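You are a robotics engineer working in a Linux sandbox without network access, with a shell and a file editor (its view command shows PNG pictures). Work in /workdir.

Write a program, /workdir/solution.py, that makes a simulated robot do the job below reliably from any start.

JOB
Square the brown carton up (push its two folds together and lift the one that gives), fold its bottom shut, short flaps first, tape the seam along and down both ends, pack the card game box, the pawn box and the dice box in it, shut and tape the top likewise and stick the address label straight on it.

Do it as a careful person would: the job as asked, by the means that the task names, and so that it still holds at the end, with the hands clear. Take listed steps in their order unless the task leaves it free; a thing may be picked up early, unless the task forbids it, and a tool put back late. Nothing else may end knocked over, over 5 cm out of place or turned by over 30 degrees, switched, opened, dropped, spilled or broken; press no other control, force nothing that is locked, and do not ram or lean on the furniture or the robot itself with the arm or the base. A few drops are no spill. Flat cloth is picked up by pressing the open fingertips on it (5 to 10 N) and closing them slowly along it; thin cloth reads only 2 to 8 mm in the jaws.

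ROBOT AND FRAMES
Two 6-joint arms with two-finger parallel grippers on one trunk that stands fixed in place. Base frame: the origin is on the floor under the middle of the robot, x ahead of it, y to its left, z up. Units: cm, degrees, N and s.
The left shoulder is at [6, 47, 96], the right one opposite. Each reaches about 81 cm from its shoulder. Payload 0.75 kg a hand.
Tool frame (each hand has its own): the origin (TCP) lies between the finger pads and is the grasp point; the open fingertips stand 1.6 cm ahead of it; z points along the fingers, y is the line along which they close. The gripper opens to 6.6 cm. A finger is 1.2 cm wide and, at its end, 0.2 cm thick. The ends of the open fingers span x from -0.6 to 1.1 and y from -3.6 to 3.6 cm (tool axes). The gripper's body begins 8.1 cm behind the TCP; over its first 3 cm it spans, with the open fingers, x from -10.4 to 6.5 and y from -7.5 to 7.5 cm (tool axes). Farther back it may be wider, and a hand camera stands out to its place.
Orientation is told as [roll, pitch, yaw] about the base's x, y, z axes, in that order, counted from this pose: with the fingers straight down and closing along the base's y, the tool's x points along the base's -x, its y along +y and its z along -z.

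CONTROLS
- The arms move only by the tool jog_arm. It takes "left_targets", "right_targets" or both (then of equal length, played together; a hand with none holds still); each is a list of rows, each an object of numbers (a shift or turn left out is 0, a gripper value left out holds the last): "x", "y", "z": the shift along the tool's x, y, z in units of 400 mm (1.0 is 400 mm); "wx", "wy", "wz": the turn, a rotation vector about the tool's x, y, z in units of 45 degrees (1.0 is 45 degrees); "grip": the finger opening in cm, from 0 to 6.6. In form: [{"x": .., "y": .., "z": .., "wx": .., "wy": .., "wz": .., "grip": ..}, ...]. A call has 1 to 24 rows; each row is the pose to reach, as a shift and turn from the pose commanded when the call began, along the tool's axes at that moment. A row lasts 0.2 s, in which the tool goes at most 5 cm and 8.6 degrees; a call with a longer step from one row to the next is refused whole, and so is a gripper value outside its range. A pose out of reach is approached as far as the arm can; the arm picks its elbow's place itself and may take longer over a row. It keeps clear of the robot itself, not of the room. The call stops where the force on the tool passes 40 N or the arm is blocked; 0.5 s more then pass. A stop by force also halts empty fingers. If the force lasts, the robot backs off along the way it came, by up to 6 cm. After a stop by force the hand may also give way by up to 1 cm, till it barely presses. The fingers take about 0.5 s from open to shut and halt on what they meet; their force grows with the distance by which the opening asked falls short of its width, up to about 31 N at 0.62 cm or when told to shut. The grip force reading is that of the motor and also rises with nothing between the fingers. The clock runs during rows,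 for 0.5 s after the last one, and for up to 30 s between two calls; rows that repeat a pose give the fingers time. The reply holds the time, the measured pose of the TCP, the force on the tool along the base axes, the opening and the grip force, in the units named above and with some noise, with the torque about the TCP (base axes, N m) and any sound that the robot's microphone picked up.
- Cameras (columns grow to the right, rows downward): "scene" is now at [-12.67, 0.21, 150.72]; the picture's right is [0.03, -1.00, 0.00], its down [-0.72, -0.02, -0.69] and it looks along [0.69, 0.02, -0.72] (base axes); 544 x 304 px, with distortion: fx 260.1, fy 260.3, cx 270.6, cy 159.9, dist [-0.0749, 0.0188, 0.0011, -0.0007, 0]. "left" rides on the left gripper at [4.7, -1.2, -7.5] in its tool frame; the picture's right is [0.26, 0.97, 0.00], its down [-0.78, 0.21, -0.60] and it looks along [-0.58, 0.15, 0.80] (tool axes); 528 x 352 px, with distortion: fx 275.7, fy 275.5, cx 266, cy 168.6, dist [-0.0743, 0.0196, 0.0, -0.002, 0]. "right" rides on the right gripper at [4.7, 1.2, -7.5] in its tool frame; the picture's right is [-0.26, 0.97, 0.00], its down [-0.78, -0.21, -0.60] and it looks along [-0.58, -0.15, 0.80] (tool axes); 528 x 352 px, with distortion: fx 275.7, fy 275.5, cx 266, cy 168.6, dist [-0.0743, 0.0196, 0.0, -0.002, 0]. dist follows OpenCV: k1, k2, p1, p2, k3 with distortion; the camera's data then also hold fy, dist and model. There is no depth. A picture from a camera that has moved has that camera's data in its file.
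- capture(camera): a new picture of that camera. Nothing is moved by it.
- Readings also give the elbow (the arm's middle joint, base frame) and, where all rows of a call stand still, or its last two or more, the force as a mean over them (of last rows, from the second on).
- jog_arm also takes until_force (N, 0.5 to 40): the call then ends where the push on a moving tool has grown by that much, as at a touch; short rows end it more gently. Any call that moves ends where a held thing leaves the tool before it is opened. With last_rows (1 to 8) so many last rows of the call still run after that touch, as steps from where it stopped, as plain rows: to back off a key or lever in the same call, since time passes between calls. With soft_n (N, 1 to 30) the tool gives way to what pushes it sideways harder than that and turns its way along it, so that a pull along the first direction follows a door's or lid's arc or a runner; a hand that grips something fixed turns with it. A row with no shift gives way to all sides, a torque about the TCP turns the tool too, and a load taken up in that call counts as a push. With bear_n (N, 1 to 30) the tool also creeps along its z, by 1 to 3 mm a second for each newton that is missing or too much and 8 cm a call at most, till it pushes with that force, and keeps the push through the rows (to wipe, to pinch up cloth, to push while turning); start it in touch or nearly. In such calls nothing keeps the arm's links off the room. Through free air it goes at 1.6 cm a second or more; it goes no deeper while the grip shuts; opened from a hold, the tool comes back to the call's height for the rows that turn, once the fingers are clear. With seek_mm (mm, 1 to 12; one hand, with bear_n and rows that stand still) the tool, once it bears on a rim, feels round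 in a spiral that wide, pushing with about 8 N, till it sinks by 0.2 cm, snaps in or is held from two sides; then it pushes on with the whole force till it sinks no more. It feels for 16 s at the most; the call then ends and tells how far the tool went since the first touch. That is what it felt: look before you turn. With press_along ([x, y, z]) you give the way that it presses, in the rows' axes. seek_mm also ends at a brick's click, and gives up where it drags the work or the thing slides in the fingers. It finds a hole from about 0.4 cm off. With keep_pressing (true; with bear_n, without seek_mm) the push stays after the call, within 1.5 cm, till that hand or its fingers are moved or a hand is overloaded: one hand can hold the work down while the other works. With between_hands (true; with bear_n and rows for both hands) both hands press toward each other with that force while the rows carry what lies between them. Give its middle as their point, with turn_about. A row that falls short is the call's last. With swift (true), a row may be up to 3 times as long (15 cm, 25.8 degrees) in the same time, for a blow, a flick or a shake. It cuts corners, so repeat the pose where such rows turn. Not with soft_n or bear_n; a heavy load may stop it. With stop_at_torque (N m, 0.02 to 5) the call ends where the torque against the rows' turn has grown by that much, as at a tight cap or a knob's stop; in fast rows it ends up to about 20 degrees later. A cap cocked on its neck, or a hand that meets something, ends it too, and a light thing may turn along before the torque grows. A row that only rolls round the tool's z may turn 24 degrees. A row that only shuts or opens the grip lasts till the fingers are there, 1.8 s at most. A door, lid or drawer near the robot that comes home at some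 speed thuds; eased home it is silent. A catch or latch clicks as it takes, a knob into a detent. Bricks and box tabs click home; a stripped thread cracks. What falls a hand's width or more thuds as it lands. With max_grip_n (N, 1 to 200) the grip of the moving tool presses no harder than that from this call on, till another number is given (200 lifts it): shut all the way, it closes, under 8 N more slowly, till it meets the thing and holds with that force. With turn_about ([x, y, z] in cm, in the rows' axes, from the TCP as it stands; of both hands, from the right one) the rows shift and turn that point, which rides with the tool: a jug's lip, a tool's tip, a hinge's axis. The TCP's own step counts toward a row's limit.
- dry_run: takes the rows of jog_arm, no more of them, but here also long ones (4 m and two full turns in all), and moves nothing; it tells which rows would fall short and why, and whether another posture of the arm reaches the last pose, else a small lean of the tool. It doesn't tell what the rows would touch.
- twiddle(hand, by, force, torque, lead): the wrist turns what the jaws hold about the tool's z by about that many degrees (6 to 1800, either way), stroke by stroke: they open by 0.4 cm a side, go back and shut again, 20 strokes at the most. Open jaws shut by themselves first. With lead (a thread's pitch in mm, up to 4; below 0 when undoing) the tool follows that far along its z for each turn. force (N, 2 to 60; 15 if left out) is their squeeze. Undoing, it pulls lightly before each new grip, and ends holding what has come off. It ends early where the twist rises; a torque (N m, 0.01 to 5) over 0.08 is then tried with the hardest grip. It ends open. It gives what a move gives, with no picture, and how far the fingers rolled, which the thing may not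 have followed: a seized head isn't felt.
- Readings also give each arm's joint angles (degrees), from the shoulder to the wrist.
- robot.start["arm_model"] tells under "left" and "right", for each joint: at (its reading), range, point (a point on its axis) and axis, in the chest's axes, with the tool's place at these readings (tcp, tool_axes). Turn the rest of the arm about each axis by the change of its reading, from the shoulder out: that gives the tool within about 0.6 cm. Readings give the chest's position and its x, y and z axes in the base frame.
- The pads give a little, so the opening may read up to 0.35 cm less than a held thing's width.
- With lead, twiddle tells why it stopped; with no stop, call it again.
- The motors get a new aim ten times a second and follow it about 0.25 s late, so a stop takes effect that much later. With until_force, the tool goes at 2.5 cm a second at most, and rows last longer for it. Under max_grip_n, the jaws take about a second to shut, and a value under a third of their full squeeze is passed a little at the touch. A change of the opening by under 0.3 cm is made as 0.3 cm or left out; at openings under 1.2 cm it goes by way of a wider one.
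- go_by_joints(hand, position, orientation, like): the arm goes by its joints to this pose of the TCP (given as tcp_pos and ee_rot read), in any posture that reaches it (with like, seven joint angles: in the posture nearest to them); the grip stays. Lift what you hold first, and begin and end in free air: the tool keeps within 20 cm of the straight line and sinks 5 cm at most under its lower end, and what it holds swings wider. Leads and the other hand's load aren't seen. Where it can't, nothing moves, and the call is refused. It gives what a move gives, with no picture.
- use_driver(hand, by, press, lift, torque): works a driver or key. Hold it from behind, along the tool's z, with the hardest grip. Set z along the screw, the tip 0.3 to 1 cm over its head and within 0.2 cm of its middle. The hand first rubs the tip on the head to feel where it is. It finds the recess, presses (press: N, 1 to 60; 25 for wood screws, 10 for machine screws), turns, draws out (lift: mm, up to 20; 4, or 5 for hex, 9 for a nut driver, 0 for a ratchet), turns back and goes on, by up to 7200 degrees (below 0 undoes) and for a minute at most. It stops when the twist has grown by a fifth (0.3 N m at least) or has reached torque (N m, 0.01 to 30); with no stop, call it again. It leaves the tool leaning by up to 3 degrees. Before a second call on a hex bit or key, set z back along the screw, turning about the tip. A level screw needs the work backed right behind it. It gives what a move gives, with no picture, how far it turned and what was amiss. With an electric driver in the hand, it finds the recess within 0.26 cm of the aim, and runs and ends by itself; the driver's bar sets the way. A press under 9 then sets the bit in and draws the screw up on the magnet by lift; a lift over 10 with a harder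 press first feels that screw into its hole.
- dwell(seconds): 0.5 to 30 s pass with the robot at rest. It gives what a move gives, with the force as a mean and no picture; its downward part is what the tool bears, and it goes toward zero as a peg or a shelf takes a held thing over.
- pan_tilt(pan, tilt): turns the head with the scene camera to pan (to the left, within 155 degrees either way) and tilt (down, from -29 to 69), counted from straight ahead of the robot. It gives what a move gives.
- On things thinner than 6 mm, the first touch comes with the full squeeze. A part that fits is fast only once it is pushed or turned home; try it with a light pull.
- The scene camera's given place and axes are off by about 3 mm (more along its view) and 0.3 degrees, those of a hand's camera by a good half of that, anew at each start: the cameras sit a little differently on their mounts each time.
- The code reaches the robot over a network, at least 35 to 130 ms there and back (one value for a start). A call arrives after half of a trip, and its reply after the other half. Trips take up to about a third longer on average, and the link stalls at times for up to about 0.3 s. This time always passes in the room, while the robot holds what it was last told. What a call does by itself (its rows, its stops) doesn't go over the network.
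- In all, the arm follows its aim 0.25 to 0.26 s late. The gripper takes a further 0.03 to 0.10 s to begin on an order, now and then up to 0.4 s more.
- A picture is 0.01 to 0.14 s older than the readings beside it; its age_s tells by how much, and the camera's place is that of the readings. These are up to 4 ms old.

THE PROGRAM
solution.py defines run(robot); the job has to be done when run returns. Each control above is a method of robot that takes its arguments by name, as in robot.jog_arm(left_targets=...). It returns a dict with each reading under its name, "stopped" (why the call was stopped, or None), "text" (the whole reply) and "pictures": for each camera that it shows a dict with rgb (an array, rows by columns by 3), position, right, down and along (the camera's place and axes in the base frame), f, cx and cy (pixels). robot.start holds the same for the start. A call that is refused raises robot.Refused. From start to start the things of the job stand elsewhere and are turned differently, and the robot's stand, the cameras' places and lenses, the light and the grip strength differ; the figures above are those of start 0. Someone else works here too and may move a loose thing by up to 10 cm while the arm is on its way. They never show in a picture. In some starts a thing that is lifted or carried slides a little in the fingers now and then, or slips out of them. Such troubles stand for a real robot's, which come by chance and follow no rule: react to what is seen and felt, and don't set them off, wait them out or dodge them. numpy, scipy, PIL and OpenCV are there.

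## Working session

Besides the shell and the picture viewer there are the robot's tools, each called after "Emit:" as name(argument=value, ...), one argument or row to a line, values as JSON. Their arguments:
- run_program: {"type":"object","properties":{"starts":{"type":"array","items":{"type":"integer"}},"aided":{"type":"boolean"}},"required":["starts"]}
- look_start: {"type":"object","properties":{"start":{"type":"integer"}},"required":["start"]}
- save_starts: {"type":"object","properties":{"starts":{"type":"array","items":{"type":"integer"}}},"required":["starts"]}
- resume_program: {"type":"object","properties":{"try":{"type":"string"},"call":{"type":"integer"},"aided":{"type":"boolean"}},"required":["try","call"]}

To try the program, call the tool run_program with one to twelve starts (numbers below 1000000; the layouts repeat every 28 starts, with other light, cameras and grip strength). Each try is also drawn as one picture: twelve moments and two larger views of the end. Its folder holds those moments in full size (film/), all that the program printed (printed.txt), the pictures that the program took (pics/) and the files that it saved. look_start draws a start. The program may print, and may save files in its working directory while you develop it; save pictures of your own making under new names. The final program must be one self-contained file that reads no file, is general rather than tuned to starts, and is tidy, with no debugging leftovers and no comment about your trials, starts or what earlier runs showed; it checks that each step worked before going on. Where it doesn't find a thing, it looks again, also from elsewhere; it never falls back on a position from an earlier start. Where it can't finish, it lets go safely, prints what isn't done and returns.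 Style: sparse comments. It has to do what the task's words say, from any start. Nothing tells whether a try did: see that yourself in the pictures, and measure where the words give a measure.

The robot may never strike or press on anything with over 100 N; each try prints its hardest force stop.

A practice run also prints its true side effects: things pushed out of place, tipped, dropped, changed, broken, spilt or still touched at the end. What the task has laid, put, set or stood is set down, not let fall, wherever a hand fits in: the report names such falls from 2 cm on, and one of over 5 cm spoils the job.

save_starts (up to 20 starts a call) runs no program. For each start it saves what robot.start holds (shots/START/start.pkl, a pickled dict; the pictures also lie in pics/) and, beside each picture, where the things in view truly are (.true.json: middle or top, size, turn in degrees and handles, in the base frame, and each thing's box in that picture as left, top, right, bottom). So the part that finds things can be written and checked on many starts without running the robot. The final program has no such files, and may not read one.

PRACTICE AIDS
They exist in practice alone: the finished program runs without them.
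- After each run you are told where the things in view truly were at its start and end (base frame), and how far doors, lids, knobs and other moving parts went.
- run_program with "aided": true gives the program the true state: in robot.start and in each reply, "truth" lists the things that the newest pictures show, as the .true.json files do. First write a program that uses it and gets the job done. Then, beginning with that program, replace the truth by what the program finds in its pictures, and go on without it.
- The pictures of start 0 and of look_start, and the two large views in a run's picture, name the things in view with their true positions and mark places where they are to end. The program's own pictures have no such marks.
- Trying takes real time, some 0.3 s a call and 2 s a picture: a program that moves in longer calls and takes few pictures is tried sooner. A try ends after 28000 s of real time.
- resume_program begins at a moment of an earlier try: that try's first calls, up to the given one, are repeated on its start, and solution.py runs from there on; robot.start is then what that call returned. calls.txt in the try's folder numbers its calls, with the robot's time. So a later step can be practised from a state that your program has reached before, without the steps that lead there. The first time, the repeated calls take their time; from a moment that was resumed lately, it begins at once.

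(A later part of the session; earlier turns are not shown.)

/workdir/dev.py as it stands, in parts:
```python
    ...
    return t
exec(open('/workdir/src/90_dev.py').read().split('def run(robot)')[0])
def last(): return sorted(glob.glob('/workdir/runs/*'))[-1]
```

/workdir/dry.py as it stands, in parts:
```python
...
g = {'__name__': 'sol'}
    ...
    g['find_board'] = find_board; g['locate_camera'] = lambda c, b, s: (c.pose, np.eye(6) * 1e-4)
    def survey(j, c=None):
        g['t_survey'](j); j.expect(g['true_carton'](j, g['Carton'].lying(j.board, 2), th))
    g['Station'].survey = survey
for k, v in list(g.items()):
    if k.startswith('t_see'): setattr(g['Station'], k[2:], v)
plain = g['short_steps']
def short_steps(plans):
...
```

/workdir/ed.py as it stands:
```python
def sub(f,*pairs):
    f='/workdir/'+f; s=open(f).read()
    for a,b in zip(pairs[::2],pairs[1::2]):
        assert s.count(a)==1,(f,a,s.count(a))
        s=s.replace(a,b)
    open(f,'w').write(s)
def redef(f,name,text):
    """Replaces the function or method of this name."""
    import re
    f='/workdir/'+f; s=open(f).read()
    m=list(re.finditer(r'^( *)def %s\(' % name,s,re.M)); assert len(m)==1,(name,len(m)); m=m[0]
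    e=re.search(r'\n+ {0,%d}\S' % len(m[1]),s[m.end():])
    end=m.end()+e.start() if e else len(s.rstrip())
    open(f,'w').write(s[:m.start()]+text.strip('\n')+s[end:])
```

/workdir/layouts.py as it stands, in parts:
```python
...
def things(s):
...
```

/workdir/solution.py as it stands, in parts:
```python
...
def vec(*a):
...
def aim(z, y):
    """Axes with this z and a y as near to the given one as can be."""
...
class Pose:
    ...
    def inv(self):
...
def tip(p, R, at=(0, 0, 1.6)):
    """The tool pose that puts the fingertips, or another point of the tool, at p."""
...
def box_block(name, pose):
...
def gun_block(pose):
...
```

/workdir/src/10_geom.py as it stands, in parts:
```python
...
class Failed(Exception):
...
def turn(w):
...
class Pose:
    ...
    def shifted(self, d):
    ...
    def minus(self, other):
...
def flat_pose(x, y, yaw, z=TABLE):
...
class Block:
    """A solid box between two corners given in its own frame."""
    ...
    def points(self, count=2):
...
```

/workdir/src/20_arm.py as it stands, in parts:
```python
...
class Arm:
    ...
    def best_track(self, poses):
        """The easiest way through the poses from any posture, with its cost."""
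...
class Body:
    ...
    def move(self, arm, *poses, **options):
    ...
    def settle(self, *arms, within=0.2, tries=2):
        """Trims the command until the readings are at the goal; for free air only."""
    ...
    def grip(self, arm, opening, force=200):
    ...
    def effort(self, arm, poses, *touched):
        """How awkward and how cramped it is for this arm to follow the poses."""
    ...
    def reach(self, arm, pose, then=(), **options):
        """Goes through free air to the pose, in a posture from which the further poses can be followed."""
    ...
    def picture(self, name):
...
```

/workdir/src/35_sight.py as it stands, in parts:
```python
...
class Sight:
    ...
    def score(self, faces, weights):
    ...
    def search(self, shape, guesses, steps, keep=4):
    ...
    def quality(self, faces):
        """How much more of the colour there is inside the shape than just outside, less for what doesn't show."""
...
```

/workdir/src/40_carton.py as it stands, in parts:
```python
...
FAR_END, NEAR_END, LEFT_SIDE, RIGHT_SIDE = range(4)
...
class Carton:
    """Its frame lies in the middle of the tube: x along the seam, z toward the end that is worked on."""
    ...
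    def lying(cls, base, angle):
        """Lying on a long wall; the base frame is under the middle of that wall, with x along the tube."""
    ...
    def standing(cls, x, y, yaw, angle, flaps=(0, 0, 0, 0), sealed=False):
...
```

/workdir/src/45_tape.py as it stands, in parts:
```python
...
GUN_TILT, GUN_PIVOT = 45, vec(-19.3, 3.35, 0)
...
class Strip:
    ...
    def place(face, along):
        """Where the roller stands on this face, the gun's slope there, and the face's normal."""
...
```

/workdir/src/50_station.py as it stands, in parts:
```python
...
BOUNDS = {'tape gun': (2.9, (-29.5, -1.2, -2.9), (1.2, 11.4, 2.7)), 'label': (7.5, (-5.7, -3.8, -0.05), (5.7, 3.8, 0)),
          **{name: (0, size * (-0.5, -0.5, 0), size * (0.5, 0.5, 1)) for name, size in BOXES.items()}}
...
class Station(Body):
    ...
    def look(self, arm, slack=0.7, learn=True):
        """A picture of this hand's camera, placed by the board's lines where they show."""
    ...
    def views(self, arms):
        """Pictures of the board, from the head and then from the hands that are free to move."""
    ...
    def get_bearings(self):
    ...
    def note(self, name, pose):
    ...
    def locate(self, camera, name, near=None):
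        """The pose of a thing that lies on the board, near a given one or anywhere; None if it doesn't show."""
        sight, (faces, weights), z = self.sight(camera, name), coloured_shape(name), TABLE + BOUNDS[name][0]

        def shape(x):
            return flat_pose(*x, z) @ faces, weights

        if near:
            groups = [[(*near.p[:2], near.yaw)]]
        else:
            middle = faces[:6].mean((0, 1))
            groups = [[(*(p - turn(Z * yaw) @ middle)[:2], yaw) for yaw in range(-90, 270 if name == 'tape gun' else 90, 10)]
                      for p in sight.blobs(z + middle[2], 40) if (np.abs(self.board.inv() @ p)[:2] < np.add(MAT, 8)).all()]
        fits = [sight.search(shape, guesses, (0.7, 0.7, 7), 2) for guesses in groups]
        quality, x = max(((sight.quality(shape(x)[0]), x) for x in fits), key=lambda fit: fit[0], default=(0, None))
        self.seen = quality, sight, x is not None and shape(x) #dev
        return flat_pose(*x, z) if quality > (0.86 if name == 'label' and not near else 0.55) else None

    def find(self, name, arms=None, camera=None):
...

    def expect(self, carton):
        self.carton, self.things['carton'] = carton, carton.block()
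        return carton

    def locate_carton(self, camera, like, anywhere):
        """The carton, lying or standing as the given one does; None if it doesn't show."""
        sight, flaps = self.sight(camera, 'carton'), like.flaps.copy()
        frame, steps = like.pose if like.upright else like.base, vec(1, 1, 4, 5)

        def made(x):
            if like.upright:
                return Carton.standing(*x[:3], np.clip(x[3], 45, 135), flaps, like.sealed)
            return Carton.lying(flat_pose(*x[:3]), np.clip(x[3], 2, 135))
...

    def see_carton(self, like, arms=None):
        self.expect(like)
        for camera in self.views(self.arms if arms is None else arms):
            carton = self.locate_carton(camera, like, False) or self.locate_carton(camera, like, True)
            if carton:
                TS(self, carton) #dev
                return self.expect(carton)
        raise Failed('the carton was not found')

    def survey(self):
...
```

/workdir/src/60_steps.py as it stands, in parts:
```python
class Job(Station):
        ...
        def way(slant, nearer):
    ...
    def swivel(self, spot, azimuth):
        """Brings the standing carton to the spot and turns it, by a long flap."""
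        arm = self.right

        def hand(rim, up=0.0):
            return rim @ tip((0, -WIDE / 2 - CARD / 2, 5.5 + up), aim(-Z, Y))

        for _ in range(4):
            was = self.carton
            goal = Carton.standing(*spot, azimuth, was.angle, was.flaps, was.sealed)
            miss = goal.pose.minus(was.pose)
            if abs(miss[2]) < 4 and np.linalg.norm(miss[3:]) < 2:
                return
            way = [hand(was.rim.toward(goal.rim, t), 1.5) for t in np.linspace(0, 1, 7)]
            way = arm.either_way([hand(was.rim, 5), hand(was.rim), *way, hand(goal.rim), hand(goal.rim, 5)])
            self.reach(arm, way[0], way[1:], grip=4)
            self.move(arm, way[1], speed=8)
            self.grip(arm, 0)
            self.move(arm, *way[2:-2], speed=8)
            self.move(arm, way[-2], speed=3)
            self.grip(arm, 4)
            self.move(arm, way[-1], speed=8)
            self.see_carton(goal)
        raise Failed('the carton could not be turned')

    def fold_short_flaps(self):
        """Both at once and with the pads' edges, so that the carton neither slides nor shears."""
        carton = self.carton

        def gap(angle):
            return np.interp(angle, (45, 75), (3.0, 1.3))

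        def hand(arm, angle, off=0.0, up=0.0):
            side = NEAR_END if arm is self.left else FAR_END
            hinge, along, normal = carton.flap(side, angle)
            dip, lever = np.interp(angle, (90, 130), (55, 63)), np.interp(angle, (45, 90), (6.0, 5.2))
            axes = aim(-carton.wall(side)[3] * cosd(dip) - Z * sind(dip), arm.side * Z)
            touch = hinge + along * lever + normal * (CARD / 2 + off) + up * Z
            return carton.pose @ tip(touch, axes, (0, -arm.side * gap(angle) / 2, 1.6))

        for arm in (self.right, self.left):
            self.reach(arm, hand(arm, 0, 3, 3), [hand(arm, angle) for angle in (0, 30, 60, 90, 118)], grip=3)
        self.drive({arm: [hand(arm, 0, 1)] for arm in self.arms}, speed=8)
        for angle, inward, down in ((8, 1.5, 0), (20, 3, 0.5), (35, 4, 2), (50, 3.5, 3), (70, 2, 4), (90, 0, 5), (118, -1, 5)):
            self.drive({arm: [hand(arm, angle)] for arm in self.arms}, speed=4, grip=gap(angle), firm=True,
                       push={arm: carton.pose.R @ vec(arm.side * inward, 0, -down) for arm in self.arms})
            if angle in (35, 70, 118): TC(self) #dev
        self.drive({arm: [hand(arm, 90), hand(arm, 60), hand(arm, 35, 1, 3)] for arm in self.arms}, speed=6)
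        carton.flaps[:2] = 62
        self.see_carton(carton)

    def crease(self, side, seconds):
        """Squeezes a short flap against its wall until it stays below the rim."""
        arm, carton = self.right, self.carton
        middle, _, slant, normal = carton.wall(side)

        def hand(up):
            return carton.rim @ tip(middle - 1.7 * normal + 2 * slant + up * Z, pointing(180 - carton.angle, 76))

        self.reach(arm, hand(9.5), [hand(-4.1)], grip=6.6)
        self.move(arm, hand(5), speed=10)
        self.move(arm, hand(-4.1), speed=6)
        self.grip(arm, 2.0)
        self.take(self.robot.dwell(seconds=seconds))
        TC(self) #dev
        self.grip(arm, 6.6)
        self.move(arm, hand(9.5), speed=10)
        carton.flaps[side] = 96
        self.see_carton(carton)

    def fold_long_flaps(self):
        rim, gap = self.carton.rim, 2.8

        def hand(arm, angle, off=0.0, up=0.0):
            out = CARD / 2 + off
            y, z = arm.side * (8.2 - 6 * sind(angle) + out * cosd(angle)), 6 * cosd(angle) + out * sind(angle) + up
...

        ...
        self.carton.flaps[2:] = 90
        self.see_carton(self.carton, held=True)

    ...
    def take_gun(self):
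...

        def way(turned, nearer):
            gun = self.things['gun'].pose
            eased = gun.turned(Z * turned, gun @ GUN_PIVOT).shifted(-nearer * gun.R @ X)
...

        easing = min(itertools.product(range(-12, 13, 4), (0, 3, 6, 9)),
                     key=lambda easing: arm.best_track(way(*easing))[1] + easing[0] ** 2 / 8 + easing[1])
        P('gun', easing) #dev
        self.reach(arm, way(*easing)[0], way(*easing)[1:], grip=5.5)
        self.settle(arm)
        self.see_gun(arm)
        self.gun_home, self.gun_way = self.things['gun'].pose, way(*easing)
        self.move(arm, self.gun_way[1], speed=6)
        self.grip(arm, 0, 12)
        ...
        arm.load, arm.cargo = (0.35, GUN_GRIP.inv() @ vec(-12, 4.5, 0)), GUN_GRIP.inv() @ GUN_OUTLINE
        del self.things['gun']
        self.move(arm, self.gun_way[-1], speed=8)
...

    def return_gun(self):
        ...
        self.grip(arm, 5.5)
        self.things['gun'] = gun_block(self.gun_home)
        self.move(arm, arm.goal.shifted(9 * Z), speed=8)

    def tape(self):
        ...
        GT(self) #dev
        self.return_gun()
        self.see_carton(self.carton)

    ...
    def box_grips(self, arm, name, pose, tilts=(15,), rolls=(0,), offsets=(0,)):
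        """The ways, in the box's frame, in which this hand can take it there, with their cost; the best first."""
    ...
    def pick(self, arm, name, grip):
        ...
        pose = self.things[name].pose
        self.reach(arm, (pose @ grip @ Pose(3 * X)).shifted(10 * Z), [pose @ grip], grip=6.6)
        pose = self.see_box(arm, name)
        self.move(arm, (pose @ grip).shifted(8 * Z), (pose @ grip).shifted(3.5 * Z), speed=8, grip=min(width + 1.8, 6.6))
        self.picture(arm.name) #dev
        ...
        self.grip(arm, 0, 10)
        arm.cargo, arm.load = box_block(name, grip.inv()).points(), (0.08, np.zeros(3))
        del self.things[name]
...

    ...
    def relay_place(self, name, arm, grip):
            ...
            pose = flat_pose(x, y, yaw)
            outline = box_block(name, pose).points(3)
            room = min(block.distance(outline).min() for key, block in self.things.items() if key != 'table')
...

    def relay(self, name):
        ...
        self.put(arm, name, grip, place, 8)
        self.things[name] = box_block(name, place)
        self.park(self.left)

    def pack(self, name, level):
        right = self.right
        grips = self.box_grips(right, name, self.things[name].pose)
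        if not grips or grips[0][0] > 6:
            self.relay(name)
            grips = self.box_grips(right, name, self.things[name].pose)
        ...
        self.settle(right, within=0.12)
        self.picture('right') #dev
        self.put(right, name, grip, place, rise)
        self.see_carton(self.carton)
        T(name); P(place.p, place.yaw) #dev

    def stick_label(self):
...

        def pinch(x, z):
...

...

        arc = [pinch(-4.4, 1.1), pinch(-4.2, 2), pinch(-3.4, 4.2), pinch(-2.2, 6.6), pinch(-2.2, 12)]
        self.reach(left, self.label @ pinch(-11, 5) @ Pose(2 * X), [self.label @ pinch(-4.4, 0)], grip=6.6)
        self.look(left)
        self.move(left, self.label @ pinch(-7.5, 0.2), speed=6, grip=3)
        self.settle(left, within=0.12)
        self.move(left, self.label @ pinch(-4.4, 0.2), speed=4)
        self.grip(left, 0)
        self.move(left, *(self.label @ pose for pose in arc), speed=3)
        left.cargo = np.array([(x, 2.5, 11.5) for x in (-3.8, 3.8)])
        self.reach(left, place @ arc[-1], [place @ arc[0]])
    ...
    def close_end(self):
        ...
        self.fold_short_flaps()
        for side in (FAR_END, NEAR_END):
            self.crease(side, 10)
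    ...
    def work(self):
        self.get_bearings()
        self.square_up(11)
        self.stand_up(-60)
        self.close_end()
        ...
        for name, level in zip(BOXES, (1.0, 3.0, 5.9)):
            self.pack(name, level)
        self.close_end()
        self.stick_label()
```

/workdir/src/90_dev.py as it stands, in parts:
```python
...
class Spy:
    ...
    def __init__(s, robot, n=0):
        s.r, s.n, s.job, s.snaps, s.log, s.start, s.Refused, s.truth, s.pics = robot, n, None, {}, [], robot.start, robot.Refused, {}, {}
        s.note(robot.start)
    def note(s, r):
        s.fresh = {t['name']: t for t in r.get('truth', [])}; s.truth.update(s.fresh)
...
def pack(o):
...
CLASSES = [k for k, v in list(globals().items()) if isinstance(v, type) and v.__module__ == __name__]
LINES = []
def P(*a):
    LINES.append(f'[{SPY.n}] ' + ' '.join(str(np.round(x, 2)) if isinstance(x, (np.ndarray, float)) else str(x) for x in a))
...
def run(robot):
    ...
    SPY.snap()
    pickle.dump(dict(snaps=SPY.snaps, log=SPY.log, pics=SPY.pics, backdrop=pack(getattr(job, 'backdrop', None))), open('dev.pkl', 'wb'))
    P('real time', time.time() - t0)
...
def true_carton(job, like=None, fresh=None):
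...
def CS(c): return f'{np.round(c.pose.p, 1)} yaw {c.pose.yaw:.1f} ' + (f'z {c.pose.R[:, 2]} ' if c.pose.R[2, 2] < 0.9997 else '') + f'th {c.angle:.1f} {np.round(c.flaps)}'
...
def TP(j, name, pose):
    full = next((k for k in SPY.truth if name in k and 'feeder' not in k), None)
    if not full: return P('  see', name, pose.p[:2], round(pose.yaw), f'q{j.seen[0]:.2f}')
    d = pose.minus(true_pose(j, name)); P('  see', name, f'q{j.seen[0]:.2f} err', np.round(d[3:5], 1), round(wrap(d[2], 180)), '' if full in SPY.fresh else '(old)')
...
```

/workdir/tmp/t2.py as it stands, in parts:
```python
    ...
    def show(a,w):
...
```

View /workdir/tmp/m.png

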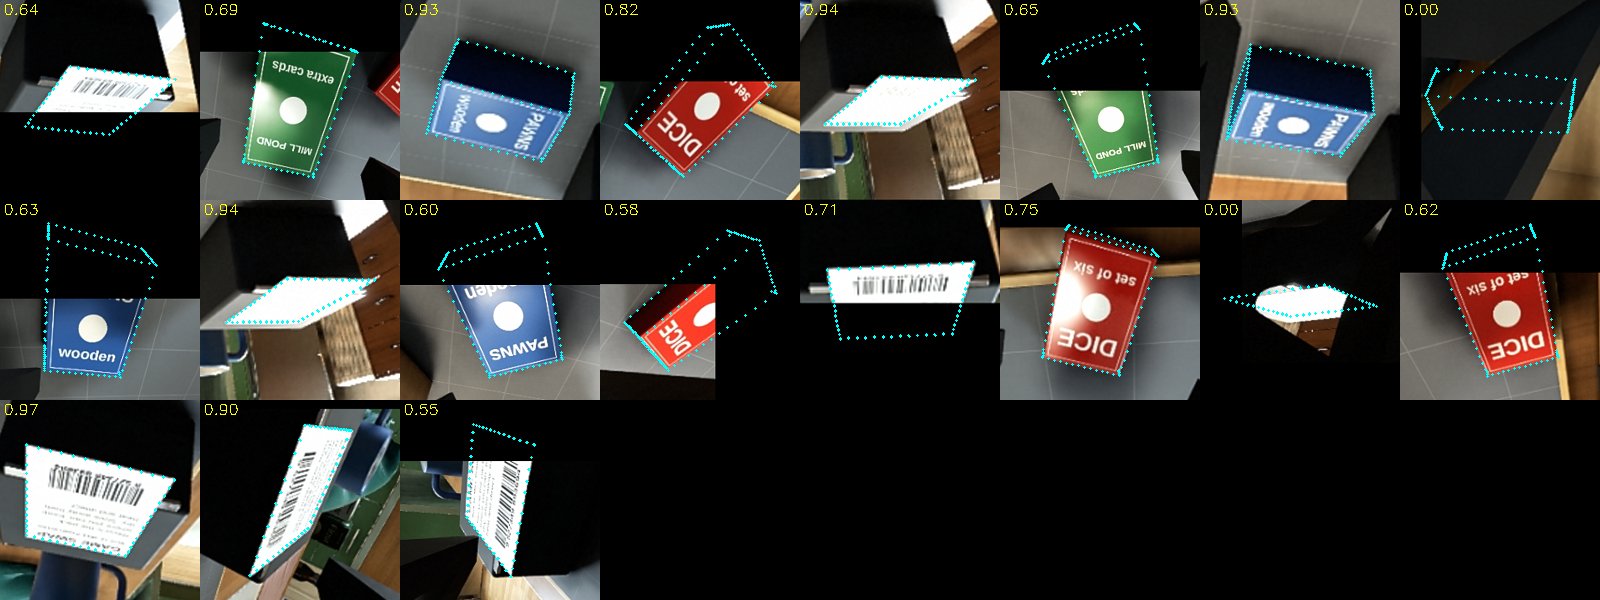

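```bash
cd /workdir && python3 - <<'E'
from ed import *
F='src/50_station.py'
redef(F,'locate_carton','''
    def locate_carton(self, camera, like, sides=()):
        """The carton, lying or standing as the given one does, with the flaps of these sides; None if it doesn't show."""
        sight, flaps = self.sight(camera, 'carton'), like.flaps.copy()
        frame, steps = like.pose if like.upright else like.base, vec(1, 1, 4, 5)

        def made(x):
            if like.upright:
                return Carton.standing(*x[:3], np.clip(x[3], 45, 135), flaps, like.sealed)
            return Carton.lying(flat_pose(*x[:3]), np.clip(x[3], 2, 135))

        def shape(x):
            return made(x).shape()

        def flap_score(side, angle):
            flaps[side] = angle
            return sight.score(*shape(x)) - 30 * np.tanh((angle - like.flaps[side]) / 40) ** 2

        expected = vec(*frame.p[:2], frame.yaw, like.angle)
        x = sight.search(shape, expected + np.array(list(itertools.product((-1.2, 0, 1.2), repeat=4))) * steps, steps)
        if sight.quality(shape(x)[0]) < 0.8 or np.abs((x - expected) / steps).max() > 2:
            angles = (like.angle,) if like.upright else (4, 30, 55, 80)
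            guesses = [(*(self.board @ vec(a, b, 0))[:2], frame.yaw + yaw, angle) for a in range(-15, 16, 3)
                       for b in range(-21, 25, 3) for yaw in range(-45, 46, 15) for angle in angles]
            x = max(x, sight.search(shape, guesses, 2 * steps), key=lambda x: sight.score(*shape(x)))
        for side in 2 * sides:
            flaps[side] = max(range(-9, 112, 3), key=lambda angle: flap_score(side, angle))
            x = sight.fit(shape, x, steps / 2, 1)
        self.seen = sight.quality(shape(x)[0]), sight, shape(x) #dev
        return made(x) if sight.quality(shape(x)[0]) > 0.5 else None
''')
redef(F,'see_carton','''
    def see_carton(self, like, sides=(), arms=None):
        self.expect(like)
        for camera in self.views(self.arms if arms is None else arms):
            carton = self.locate_carton(camera, like, sides)
            carton = TS(self, carton, like, sides) #dev
            if carton:
                return self.expect(carton)
        raise Failed('the carton was not found')
''')
sub(F,'''    def expect(self, carton):''','''    def lookout(self, arm, target, axes, then=()):
        """Brings the hand, turned about as the axes are, to where its camera has the target in full view."""
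        poses = []
        for tilt, distance in itertools.product((10, 0, -15, 25), (22, 27)):
            upright = aim(-Z, axes[:, 1]) @ turn(-Y * tilt)
            poses.append(tip(target, upright, arm.eye @ (distance * Z)))
        costs = [self.effort(arm, [pose, *then[:1]]) + k for k, pose in enumerate(poses)]
        self.reach(arm, poses[np.argmin(costs)], then, grip=6.6)

    def confirm(self, arm, name):
        """Whether this hand's camera sees the thing about where it was; notes its exact place."""
        was = self.things[name].pose
        pose = self.locate(self.look(arm), name, was)
        TP(self, name, pose) #dev
        if pose is None or np.linalg.norm(pose.p - was.p) > 2 or abs(pose.minus(was)[2]) > 20:
            return False
        self.note(name, pose)
        return True

    def expect(self, carton):''')
F='src/60_steps.py'
sub(F,"gun = self.things['gun'].pose","gun = self.things['tape gun'].pose",
'''        easing = min(itertools.product(range(-12, 13, 4), (0, 3, 6, 9)),
                     key=lambda easing: arm.best_track(way(*easing))[1] + easing[0] ** 2 / 8 + easing[1])
        P('gun', easing) #dev
        self.reach(arm, way(*easing)[0], way(*easing)[1:], grip=5.5)
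        self.settle(arm)
        self.see_gun(arm)
        self.gun_home, self.gun_way = self.things['gun'].pose, way(*easing)
''','''        for _ in range(4):
            easing = min(itertools.product(range(-12, 13, 4), (0, 3, 6, 9)),
                         key=lambda easing: arm.best_track(way(*easing))[1] + easing[0] ** 2 / 8 + easing[1])
            P('gun', easing) #dev
            poses = way(*easing)
            self.lookout(arm, self.things['tape gun'].pose @ GUN_PIVOT, poses[0].R, poses)
            if self.confirm(arm, 'tape gun'):
                break
            self.find('tape gun', [arm])
        self.gun_home, self.gun_way = self.things['tape gun'].pose, way(*easing)
        self.move(arm, self.gun_way[0], self.gun_way[1].shifted(4.5 * Z), speed=10, grip=5.5)
        self.settle(arm)
        self.picture(arm.name) #dev
''',"del self.things['gun']","del self.things['tape gun']","self.things['gun'] = gun_block(self.gun_home)","self.note('tape gun', self.gun_home)",
"self.see_carton(self.carton, held=True)","self.see_carton(self.carton, LONG_SIDES, [self.right])",
'''        self.return_gun()
        self.see_carton(self.carton)''','''        self.return_gun()
        self.see_carton(self.carton, LONG_SIDES)''',
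'''        carton.flaps[:2] = 62
        self.see_carton(carton)''','''        carton.flaps[:2] = 60
        self.see_carton(carton, ENDS)''',
'''        carton.flaps[side] = 96
        self.see_carton(carton)''','''        self.picture('right') #dev
        carton.flaps[side] = 94
        self.see_carton(carton)''',
'''        self.reach(arm, (pose @ grip @ Pose(3 * X)).shifted(10 * Z), [pose @ grip], grip=6.6)
        pose = self.see_box(arm, name)
''','''        self.lookout(arm, pose.p + 2 * Z, (pose @ grip).R, [(pose @ grip).shifted(8 * Z), pose @ grip])
        if not self.confirm(arm, name):
            raise Failed(f'the {name} has been moved')
        pose = self.things[name].pose
''',"box_block(name, grip.inv()).points()","Block(grip.inv(), *BOUNDS[name][1:]).points()","box_block(name, pose).points(3)","Block(pose, *BOUNDS[name][1:]).points(3)","self.things[name] = box_block(name, place)","self.note(name, place)",
'''        right = self.right
        grips = self.box_grips(right, name, self.things[name].pose)
        if not''','''        right = self.right
        self.find(name)
        grips = self.box_grips(right, name, self.things[name].pose)
        if not''',
'''        self.reach(left, self.label @ pinch(-11, 5) @ Pose(2 * X), [self.label @ pinch(-4.4, 0)], grip=6.6)
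        self.look(left)
        self.move(left, self.label @ pinch(-7.5, 0.2), speed=6, grip=3)
        self.settle(left, within=0.12)
        self.move(left, self.label @ pinch(-4.4, 0.2), speed=4)
        self.grip(left, 0)
        self.move(left, *(self.label @ pose for pose in arc), speed=3)
''','''        self.find('label')
        label = self.things['label'].pose
        self.reach(left, label @ pinch(-13, 8) @ Pose(5 * X), [label @ pinch(-4.4, 0)], grip=6.6)
        self.confirm(left, 'label')
        label = self.things.pop('label').pose
        self.move(left, label @ pinch(-7.5, 0.2), speed=6, grip=3)
        self.settle(left, within=0.12)
        self.move(left, label @ pinch(-4.4, 0.2), speed=4)
        self.grip(left, 0)
        self.move(left, *(label @ pose for pose in arc), speed=3)
        self.picture('left') #dev
''',"for side in (FAR_END, NEAR_END):","for side in ENDS:",'''        self.get_bearings()
''','''        self.get_bearings()
        self.survey()
''','''            self.pack(name, level)
''','''            for _ in range(3):
                try:
                    self.pack(name, level)
                    break
                except Failed as trouble:
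                    P(trouble)
''')
sub('src/40_carton.py',"LYING =","ENDS, LONG_SIDES = (FAR_END, NEAR_END), (LEFT_SIDE, RIGHT_SIDE)\nLYING =")
F='src/90_dev.py'
redef(F,'TS','''
def TS(j, c, like, sides):
    SPY.cases.append((SPY.n, pack(like), sides))
    try:
        t = true_carton(j, like); d = (c or like).pose.minus(t.pose); e = f'err {np.round(d[3:5], 1)} {d[2]:.1f} th{(c or like).angle - t.angle:+.0f} {np.round((c or like).flaps - t.flaps)}'
    except Exception: e = ''
    P('  see', c and CS(c), f'q{j.seen[0]:.2f}', e)
    if e and HELP and (not c or np.abs(d[3:5]).max() > 1 or abs(d[2]) > 4 or np.abs(c.flaps - t.flaps).max() > 20): P('  TRUTH USED', CS(t)); return t
    return c
''')
sub(F,"        s.note(robot.start)\n","        s.note(robot.start); s.cases = []\n","pics=SPY.pics, ","pics=SPY.pics, cases=SPY.cases, ","LINES = []","LINES = []\nHELP = False",
"    if not full: return P","    if not pose: return P('  see', name, f'NONE q{j.seen[0]:.2f}')\n    if not full: return P")
sub('dry.py','''    def survey(j, c=None):
        g['t_survey'](j); j.expect(g['true_carton'](j, g['Carton'].lying(j.board, 2), th))
    g['Station'].survey = survey
for k, v in list(g.items()):
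    if k.startswith('t_see'): setattr(g['Station'], k[2:], v)
''','''g['Station'].locate = lambda j, c, name, near=None: j.things[name].pose if name in j.things else (lambda p: g['flat_pose'](*p.p[:2], g['wrap'](p.yaw, 180), 75.9 + g['BOUNDS'][name][0]))(g['true_pose'](j, name))
g['Station'].locate_carton = lambda j, c, like, sides=(): like if like.angle > 5 else g['true_carton'](j, g['Carton'].lying(j.board, 2), th)
g['TP'] = lambda *a: None; g['TS'] = lambda j, c, *a: c
''')
E
echo 'HELP = True
def experiment(j): j.work()' > exp/full.py; ./mk exp/full.py; time ./dryall
```

```text
== 0 shift 7.68 lean (0, 0) gun (0, 0) gun (0, 0) 
== 1 shift 6 lean (0, 15) gun (0, 0) gun (0, 0) 
== 2 shift 17.06 lean (0, 0) gun (0, 6) gun (0, 6) 
200 right tape gun 1.1 cam flip carry
== 3 shift 6 lean (0, 0) gun (0, 0) gun (0, 0) 
== 4 shift 17.03 lean (0, 0) gun (4, 0) gun (4, 0) 
200 right tape gun 1.1 cam flip carry
== 5 shift 6 lean (30, 30) gun (0, 0) gun (0, 0) 
== 6 shift 12.8 lean (0, 0) gun (4, 0) gun (4, 0) 
== 7 shift 11.83 lean (0, 0) gun (4, 0) gun (4, 0) 
== 8 shift 6.99 lean (0, 5) gun (4, 0) gun (4, 0) 
== 9 shift 6 lean (0, 10) gun (0, 0) gun (0, 0) 
== 10 shift 9.05 lean (0, 0) gun (0, 0) gun (0, 0) 
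== 11 shift 6 lean (0, 5) gun (4, 0) gun (4, 0) 
== 12 shift 15.21 lean (15, 0) gun (-4, 0) 
sol.Failed: the right arm has no posture for the at [ 48. -45.  87.]

[122] real time 4.88
in run in experiment in work in close_end in tape in take_gun in lookout in reach == 13 shift 10.75 lean (15, 0) gun (-12, 0) 
sol.Failed: the right arm has no posture for the at [ 46. -49.  87.]

[122] real time 4.39
in run in experiment in work in close_end in tape in take_gun in lookout in reach == 14 shift 6 lean (0, 10) gun (4, 0) gun (4, 0) 
== 15 shift 15.44 lean (0, 0) gun (4, 0) gun (4, 0) 
200 right tape gun 1.1 cam flip carry
== 16 shift 12.96 lean (0, 0) gun (4, 0) gun (4, 0) 
== 17 shift 8.2 lean (0, 0) gun (4, 0) gun (4, 0) 
35 left pawn box 1.1 cam square_up <genexpr> press
== 18 shift 6 lean (0, 20) gun (4, 0) gun (4, 0) 
== 19 shift 16.49 lean (0, 0) gun (-12, 0) 
sol.Failed: the right arm has no posture for the at [ 54. -43.  87.]

[122] real time 4.41
in run in experiment in work in close_end in tape in take_gun in lookout in reach 
real	3m11.210s
user	6m3.805s
sys	0m2.328s
```

```bash
cd /workdir && python3 - <<'E'
from ed import *
sub('src/60_steps.py',"            self.lookout(arm, self.things['tape gun'].pose @ GUN_PIVOT, poses[0].R, poses)\n","            self.reach(arm, poses[0], poses[1:], grip=6.6)\n",
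"self.move(arm, self.gun_way[0], self.gun_way[1].shifted(4.5 * Z), speed=10, grip=5.5)","self.move(arm, self.gun_way[1].shifted(4.5 * Z), speed=8, grip=5.5)")
sub('src/50_station.py',"            groups = [[(*near.p[:2], near.yaw)]]","            faces, weights, groups = faces[:6], weights[:6], [[(*near.p[:2], near.yaw)]]")
E
./mk exp/full.py; ./dryall 12 19
```

```text
== 12 shift 15.21 lean (15, 0) gun (-4, 0) gun (-4, 0) 
200 right tape gun 1.1 cam flip carry
== 19 shift 16.49 lean (0, 0) gun (-12, 0) 
sol.Failed: the right arm has no posture for the at [ 45. -43.  87.]

[122] real time 4.37
in run in experiment in work in close_end in tape in take_gun in reach 
```

Emit:
run_program(
  starts=[1,2,5,6],
  aided=true,
)

```text
start 1: the program ran to its end; ended at 42 s after 30 calls; force stops 0; side effects: none; picture: runs/064_start1/film.png
truly, at the start (base frame, cm): card game box middle [38.9, 5.6, 77.0], turned -77.0 degrees; brown carton inside top [44.1, -12.8, 84.2], turned -104.0 degrees; pawn box middle [52.5, 20.9, 77.4], turned 122.0 degrees; dice box middle [47.3, 14.3, 76.9], turned -101.0 degrees; address label middle [65.8, 10.1, 83.4], turned -104.0 degrees; brown carton left bottom flap middle [40.7, -8.8, 76.7], turned to 0.0 degrees (shut 90.0, open 0.0); brown carton back bottom flap middle [35.7, -27.1, 77.0], turned to 0.0 degrees (shut 90.0, open 0.0); brown carton front bottom flap middle [39.6, -11.6, 76.1], turned to 0.0 degrees (shut 90.0, open 0.0); brown carton left wall middle [49.2, -11.0, 76.7], turned to 2.0 degrees (shut 90.0, open 0.0); brown carton back wall middle [44.5, -29.4, 77.0], turned to 178.0 degrees (shut 90.0, open 0.0); packing board middle [48.4, -22.1, 75.4], turned -104.0 degrees; label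 feeder middle [68.4, 9.5, 79.6], turned -104.0 degrees; brown carton back top flap middle [53.4, -31.6, 77.0], turned to 0.0 degrees (shut 90.0, open 0.0); brown carton left top flap middle [57.7, -13.1, 76.7], turned to 0.0 degrees (shut 90.0, open 0.0); brown carton front top flap middle [57.3, -16.1, 76.1], turned to 0.0 degrees (shut 90.0, open 0.0)
truly, at the end (base frame, cm): card game box middle [38.9, 5.6, 77.0], turned -77.0 degrees; brown carton inside top [44.1, -12.8, 84.2], turned -104.0 degrees; pawn box middle [52.5, 20.9, 77.4], turned 122.0 degrees; dice box middle [47.3, 14.3, 76.9], turned -101.0 degrees; address label middle [65.8, 10.1, 83.4], turned -104.0 degrees; blue tape gun middle [40.1, -52.6, 78.8], turned -4.0 degrees; brown carton right bottom flap middle [35.3, -30.2, 76.4], turned to -0.0 degrees (shut 90.0, open 0.0); brown carton back bottom flap middle [35.7, -27.1, 77.0], turned to 0.0 degrees (shut 90.0, open 0.0); brown carton back wall middle [44.5, -29.4, 77.0], turned to 178.0 degrees (shut 90.0, open 0.0)
truly, parts that move: brown carton left bottom flap turns from 90 (shut) to 0 (open) degrees: 0 at the start, 0 to 0 on the way, 0 at the end; brown carton back bottom flap turns from 90 (shut) to 0 (open) degrees: 0 at the start, 0 to 0 on the way, 0 at the end; brown carton front bottom flap turns from 90 (shut) to 0 (open) degrees: 0 at the start, 0 to 0 on the way, 0 at the end; brown carton left wall turns from 90 (shut) to 0 (open) degrees: 2 at the start, 2 to 2 on the way, 2 at the end; brown carton back wall turns from 90 (shut) to 0 (open) degrees: 178 at the start, 178 to 178 on the way, 178 at the end; brown carton back top flap turns from 90 (shut) to 0 (open) degrees: 0 at the start, 0 to 0 on the way, 0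 at the end; brown carton left top flap turns from 90 (shut) to 0 (open) degrees: 0 at the start, 0 to 0 on the way, 0 at the end; brown carton front top flap turns from 90 (shut) to 0 (open) degrees: 0 at the start, 0 to 0 on the way, 0 at the end

start 2: the program ran to its end; ended at 140 s after 90 calls; force stops 0; side effects: none; picture: runs/064_start2/film.png
truly, at the start (base frame, cm): brown carton middle [48.9, 2.4, 76.1], turned -75.0 degrees; card game box middle [34.2, 16.6, 77.0], turned -72.0 degrees; brown carton inside top [44.6, 1.2, 84.2], turned -75.0 degrees; pawn box middle [45.4, 19.5, 77.4], turned -72.0 degrees; dice box middle [30.3, 25.0, 76.9], turned 99.0 degrees; address label middle [52.4, 31.8, 83.4], turned -75.0 degrees; brown carton front bottom flap middle [40.1, 0.0, 76.1], turned to 0.0 degrees (shut 90.0, open 0.0); brown carton left bottom flap middle [39.7, 3.0, 76.7], turned to 0.0 degrees (shut 90.0, open 0.0); brown carton back bottom flap middle [44.2, -15.4, 77.0], turned to 0.0 degrees (shut 90.0, open 0.0); brown carton left wall middle [48.1, 5.3, 76.7], turned to 2.0 degrees (shut 90.0, open 0.0); packing board middle [52.9, -4.9, 75.4], turned -75.0 degrees; brown carton back wall middle [53.0, -13.1, 77.0], turned to 178.0 degrees (shut 90.0, open 0.0); label feeder middle [55.0, 32.4, 79.6], turned -75.0 degrees; brown carton left top flap middle [56.6, 7.5, 76.7], turned to 0.0 degrees (shut 90.0, open 0.0); brown carton front top flap middle [57.7, 4.7, 76.1], turned to 0.0 degrees (shut 90.0, open 0.0); brown carton back top flap middle [61.8, -10.7, 77.0], turned to 0.0 degrees (shut 90.0, open 0.0)
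truly, at the end (base frame, cm): brown carton middle [17.8, -71.5, 10.2], turned -2.0 degrees; card game box middle [34.2, 16.6, 77.0], turned -72.0 degrees; pawn box middle [45.4, 19.8, 77.4], turned -74.0 degrees; dice box middle [30.3, 25.0, 76.9], turned 99.0 degrees; address label middle [52.4, 31.8, 83.4], turned -75.0 degrees
truly, parts that move: brown carton front bottom flap turns from 90 (shut) to 0 (open) degrees: 0 at the start, -11.5 to 1.2 on the way, 1.2 at the end; brown carton left bottom flap turns from 90 (shut) to 0 (open) degrees: 0 at the start, -24.1 to 14.1 on the way, -19.4 at the end; brown carton back bottom flap turns from 90 (shut) to 0 (open) degrees: 0 at the start, -7.5 to 0.9 on the way, -1.5 at the end; brown carton left wall turns from 90 (shut) to 0 (open) degrees: 2 at the start, 2 to 135 on the way, 42.7 at the end; brown carton back wall turns from 90 (shut) to 0 (open) degrees: 178 at the start, 45 to 178 on the way, 137.3 at the end; brown carton left top flap turns from 90 (shut) to 0 (open) degrees: 0 at the start, -0.8 to 0 on the way, -0.8 at the end; brown carton front top flap turns from 90 (shut) to 0 (open) degrees: 0 at the start, -4.1 to 1.8 on the way, 1.3 at the end; brown carton back top flap turns from 90 (shut) to 0 (open) degrees: 0 at the start, -0.8 to 0 on the way, -0.4 at the end

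start 5: the program ran to its end; ended at 64 s after 39 calls; force stops 0; side effects: none; picture: runs/064_start5/film.png
truly, at the start (base frame, cm): card game box middle [31.7, 11.2, 77.0], turned -156.0 degrees; brown carton inside top [44.3, -11.5, 84.2], turned -91.0 degrees; pawn box middle [42.0, 9.6, 77.4], turned 151.0 degrees; dice box middle [29.0, 20.7, 76.9], turned -86.0 degrees; address label middle [52.6, 13.1, 83.4], turned -88.0 degrees; label feeder middle [55.2, 13.2, 79.6], turned -88.0 degrees; brown carton left bottom flap middle [40.0, -8.4, 76.7], turned to 0.0 degrees (shut 90.0, open 0.0); brown carton front bottom flap middle [39.6, -11.4, 76.1], turned to 0.0 degrees (shut 90.0, open 0.0); brown carton left wall middle [48.8, -8.5, 76.7], turned to 2.0 degrees (shut 90.0, open 0.0); brown carton back bottom flap middle [39.4, -27.4, 77.0], turned to 0.0 degrees (shut 90.0, open 0.0); packing board middle [44.8, -22.7, 75.4], turned -88.0 degrees; brown carton left top flap middle [57.5, -8.6, 76.7], turned to 0.0 degrees (shut 90.0, open 0.0); brown carton back wall middle [48.5, -27.5, 77.0], turned to 178.0 degrees (shut 90.0, open 0.0); brown carton front top flap middle [57.9, -11.7, 76.1], turned to 0.0 degrees (shut 90.0, open 0.0)
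truly, at the end (base frame, cm): brown carton middle [47.6, -14.6, 76.1], turned -80.0 degrees; card game box middle [31.7, 11.2, 77.0], turned -156.0 degrees; brown carton inside top [43.2, -15.4, 84.2], turned -80.0 degrees; pawn box middle [42.0, 9.6, 77.4], turned 151.0 degrees; dice box middle [29.0, 20.7, 76.9], turned -86.0 degrees; address label middle [52.6, 13.1, 83.4], turned -88.0 degrees; blue tape gun middle [45.2, -54.3, 78.8], turned 12.0 degrees; brown carton right bottom flap middle [42.2, -34.8, 76.4], turned to 0.0 degrees (shut 90.0, open 0.0); brown carton back bottom flap middle [41.3, -31.9, 77.0], turned to 0.1 degrees (shut 90.0, open 0.0)
truly, parts that move: brown carton left bottom flap turns from 90 (shut) to 0 (open) degrees: 0 at the start, 0 to 0 on the way, 0 at the end; brown carton front bottom flap turns from 90 (shut) to 0 (open) degrees: 0 at the start, 0 to 0 on the way, 0 at the end; brown carton left wall turns from 90 (shut) to 0 (open) degrees: 2 at the start, 2 to 2 on the way, 2 at the end; brown carton back bottom flap turns from 90 (shut) to 0 (open) degrees: 0 at the start, 0 to 0.1 on the way, 0.1 at the end; brown carton left top flap turns from 90 (shut) to 0 (open) degrees: 0 at the start, 0 to 0 on the way, 0 at the end; brown carton back wall turns from 90 (shut) to 0 (open) degrees: 178 at the start, 178 to 178 on the way, 178 at the end; brown carton front top flap turns from 90 (shut) to 0 (open) degrees: 0 at the start, 0 to 0 on the way, -0 at the end; brown carton back top flap turns from 90 (shut) to 0 (open) degrees: 0 at the start, 0 to 0.1 on the way, 0.1 at the end

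start 6: the program ran to its end; ended at 247 s after 142 calls; force stops 1, the hardest at 40 N; side effects: swap carton front bottom is still touched; swap gun is still touched; picture: runs/064_start6/film.png
truly, at the start (base frame, cm): brown carton middle [44.6, -4.2, 76.1], turned -83.0 degrees; card game box middle [32.9, 15.3, 77.0], turned 49.0 degrees; brown carton inside top [40.2, -4.7, 84.2], turned -83.0 degrees; pawn box middle [43.5, 25.5, 77.4], turned 27.0 degrees; dice box middle [27.5, 28.3, 76.9], turned -156.0 degrees; address label middle [52.3, 24.4, 83.4], turned -83.0 degrees; label feeder middle [54.9, 24.7, 79.6], turned -83.0 degrees; brown carton left bottom flap middle [35.6, -2.2, 76.7], turned to 0.0 degrees (shut 90.0, open 0.0); brown carton front bottom flap middle [35.6, -5.3, 76.1], turned to 0.0 degrees (shut 90.0, open 0.0); brown carton back bottom flap middle [37.4, -21.1, 77.0], turned to 0.0 degrees (shut 90.0, open 0.0); brown carton left wall middle [44.3, -1.2, 76.7], turned to 2.0 degrees (shut 90.0, open 0.0); packing board middle [47.6, -11.9, 75.4], turned -83.0 degrees; brown carton back wall middle [46.5, -20.1, 77.0], turned to 178.0 degrees (shut 90.0, open 0.0); brown carton left top flap middle [53.0, -0.2, 76.7], turned to 0.0 degrees (shut 90.0, open 0.0); brown carton front top flap middle [53.7, -3.1, 76.1], turned to 0.0 degrees (shut 90.0, open 0.0); brown carton back top flap middle [55.6, -19.0, 77.0], turned to 0.0 degrees (shut 90.0, open 0.0)
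truly, at the end (base frame, cm): brown carton middle [45.8, -10.4, 89.0], turned 161.0 degrees; card game box middle [32.9, 15.3, 77.0], turned 49.0 degrees; brown carton inside top [43.2, -18.1, 93.5], turned 161.0 degrees; pawn box middle [43.5, 25.5, 77.4], turned 27.0 degrees; dice box middle [27.5, 28.3, 76.9], turned -156.0 degrees; address label middle [52.3, 24.4, 83.4], turned -83.0 degrees; brown carton right bottom flap middle [36.7, -15.8, 93.3], turned to 96.0 degrees (shut 90.0, open 0.0); brown carton right wall middle [32.8, -14.7, 89.0], turned to 91.6 degrees (shut 90.0, open 0.0); blue tape gun middle [62.7, -25.5, 96.8], turned 163.0 degrees; brown carton front bottom flap middle [44.5, -14.2, 94.1], turned to 90.3 degrees (shut 90.0, open 0.0); brown carton back bottom flap middle [42.0, -23.1, 96.8], turned to 49.2 degrees (shut 90.0, open 0.0); brown carton left bottom flap middle [50.1, -20.6, 93.3], turned to 96.0 degrees (shut 90.0, open 0.0); brown carton left wall middle [54.0, -21.8, 89.0], turned to 91.6 degrees (shut 90.0, open 0.0); brown carton right top flap middle [32.8, -14.6, 80.3], turned to 0.0 degrees (shut 90.0, open 0.0); brown carton front top flap middle [45.8, -10.4, 79.9], turned to 0.6 degrees (shut 90.0, open 0.0); packing board middle [47.6, -11.9, 75.4], turned -83.0 degrees
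truly, parts that move: brown carton left bottom flap turns from 90 (shut) to 0 (open) degrees: 0 at the start, 0 to 159.1 on the way, 96 at the end; brown carton front bottom flap turns from 90 (shut) to 0 (open) degrees: 0 at the start, -11.4 to 90.5 on the way, 90.3 at the end; brown carton back bottom flap turns from 90 (shut) to 0 (open) degrees: 0 at the start, -9.8 to 90.4 on the way, 49.2 at the end; brown carton left wall turns from 90 (shut) to 0 (open) degrees: 2 at the start, 2 to 135 on the way, 91.6 at the end; brown carton back wall turns from 90 (shut) to 0 (open) degrees: 178 at the start, 45 to 178 on the way, 88.1 at the end; brown carton left top flap turns from 90 (shut) to 0 (open) degrees: 0 at the start, 0 to 0 on the way, 0 at the end; brown carton front top flap turns from 90 (shut) to 0 (open) degrees: 0 at the start, 0 to 2.2 on the way, 0.6 at the end; brown carton back top flap turns from 90 (shut) to 0 (open) degrees: 0 at the start, -0.4 to 1 on the way, 0.5 at the end
```

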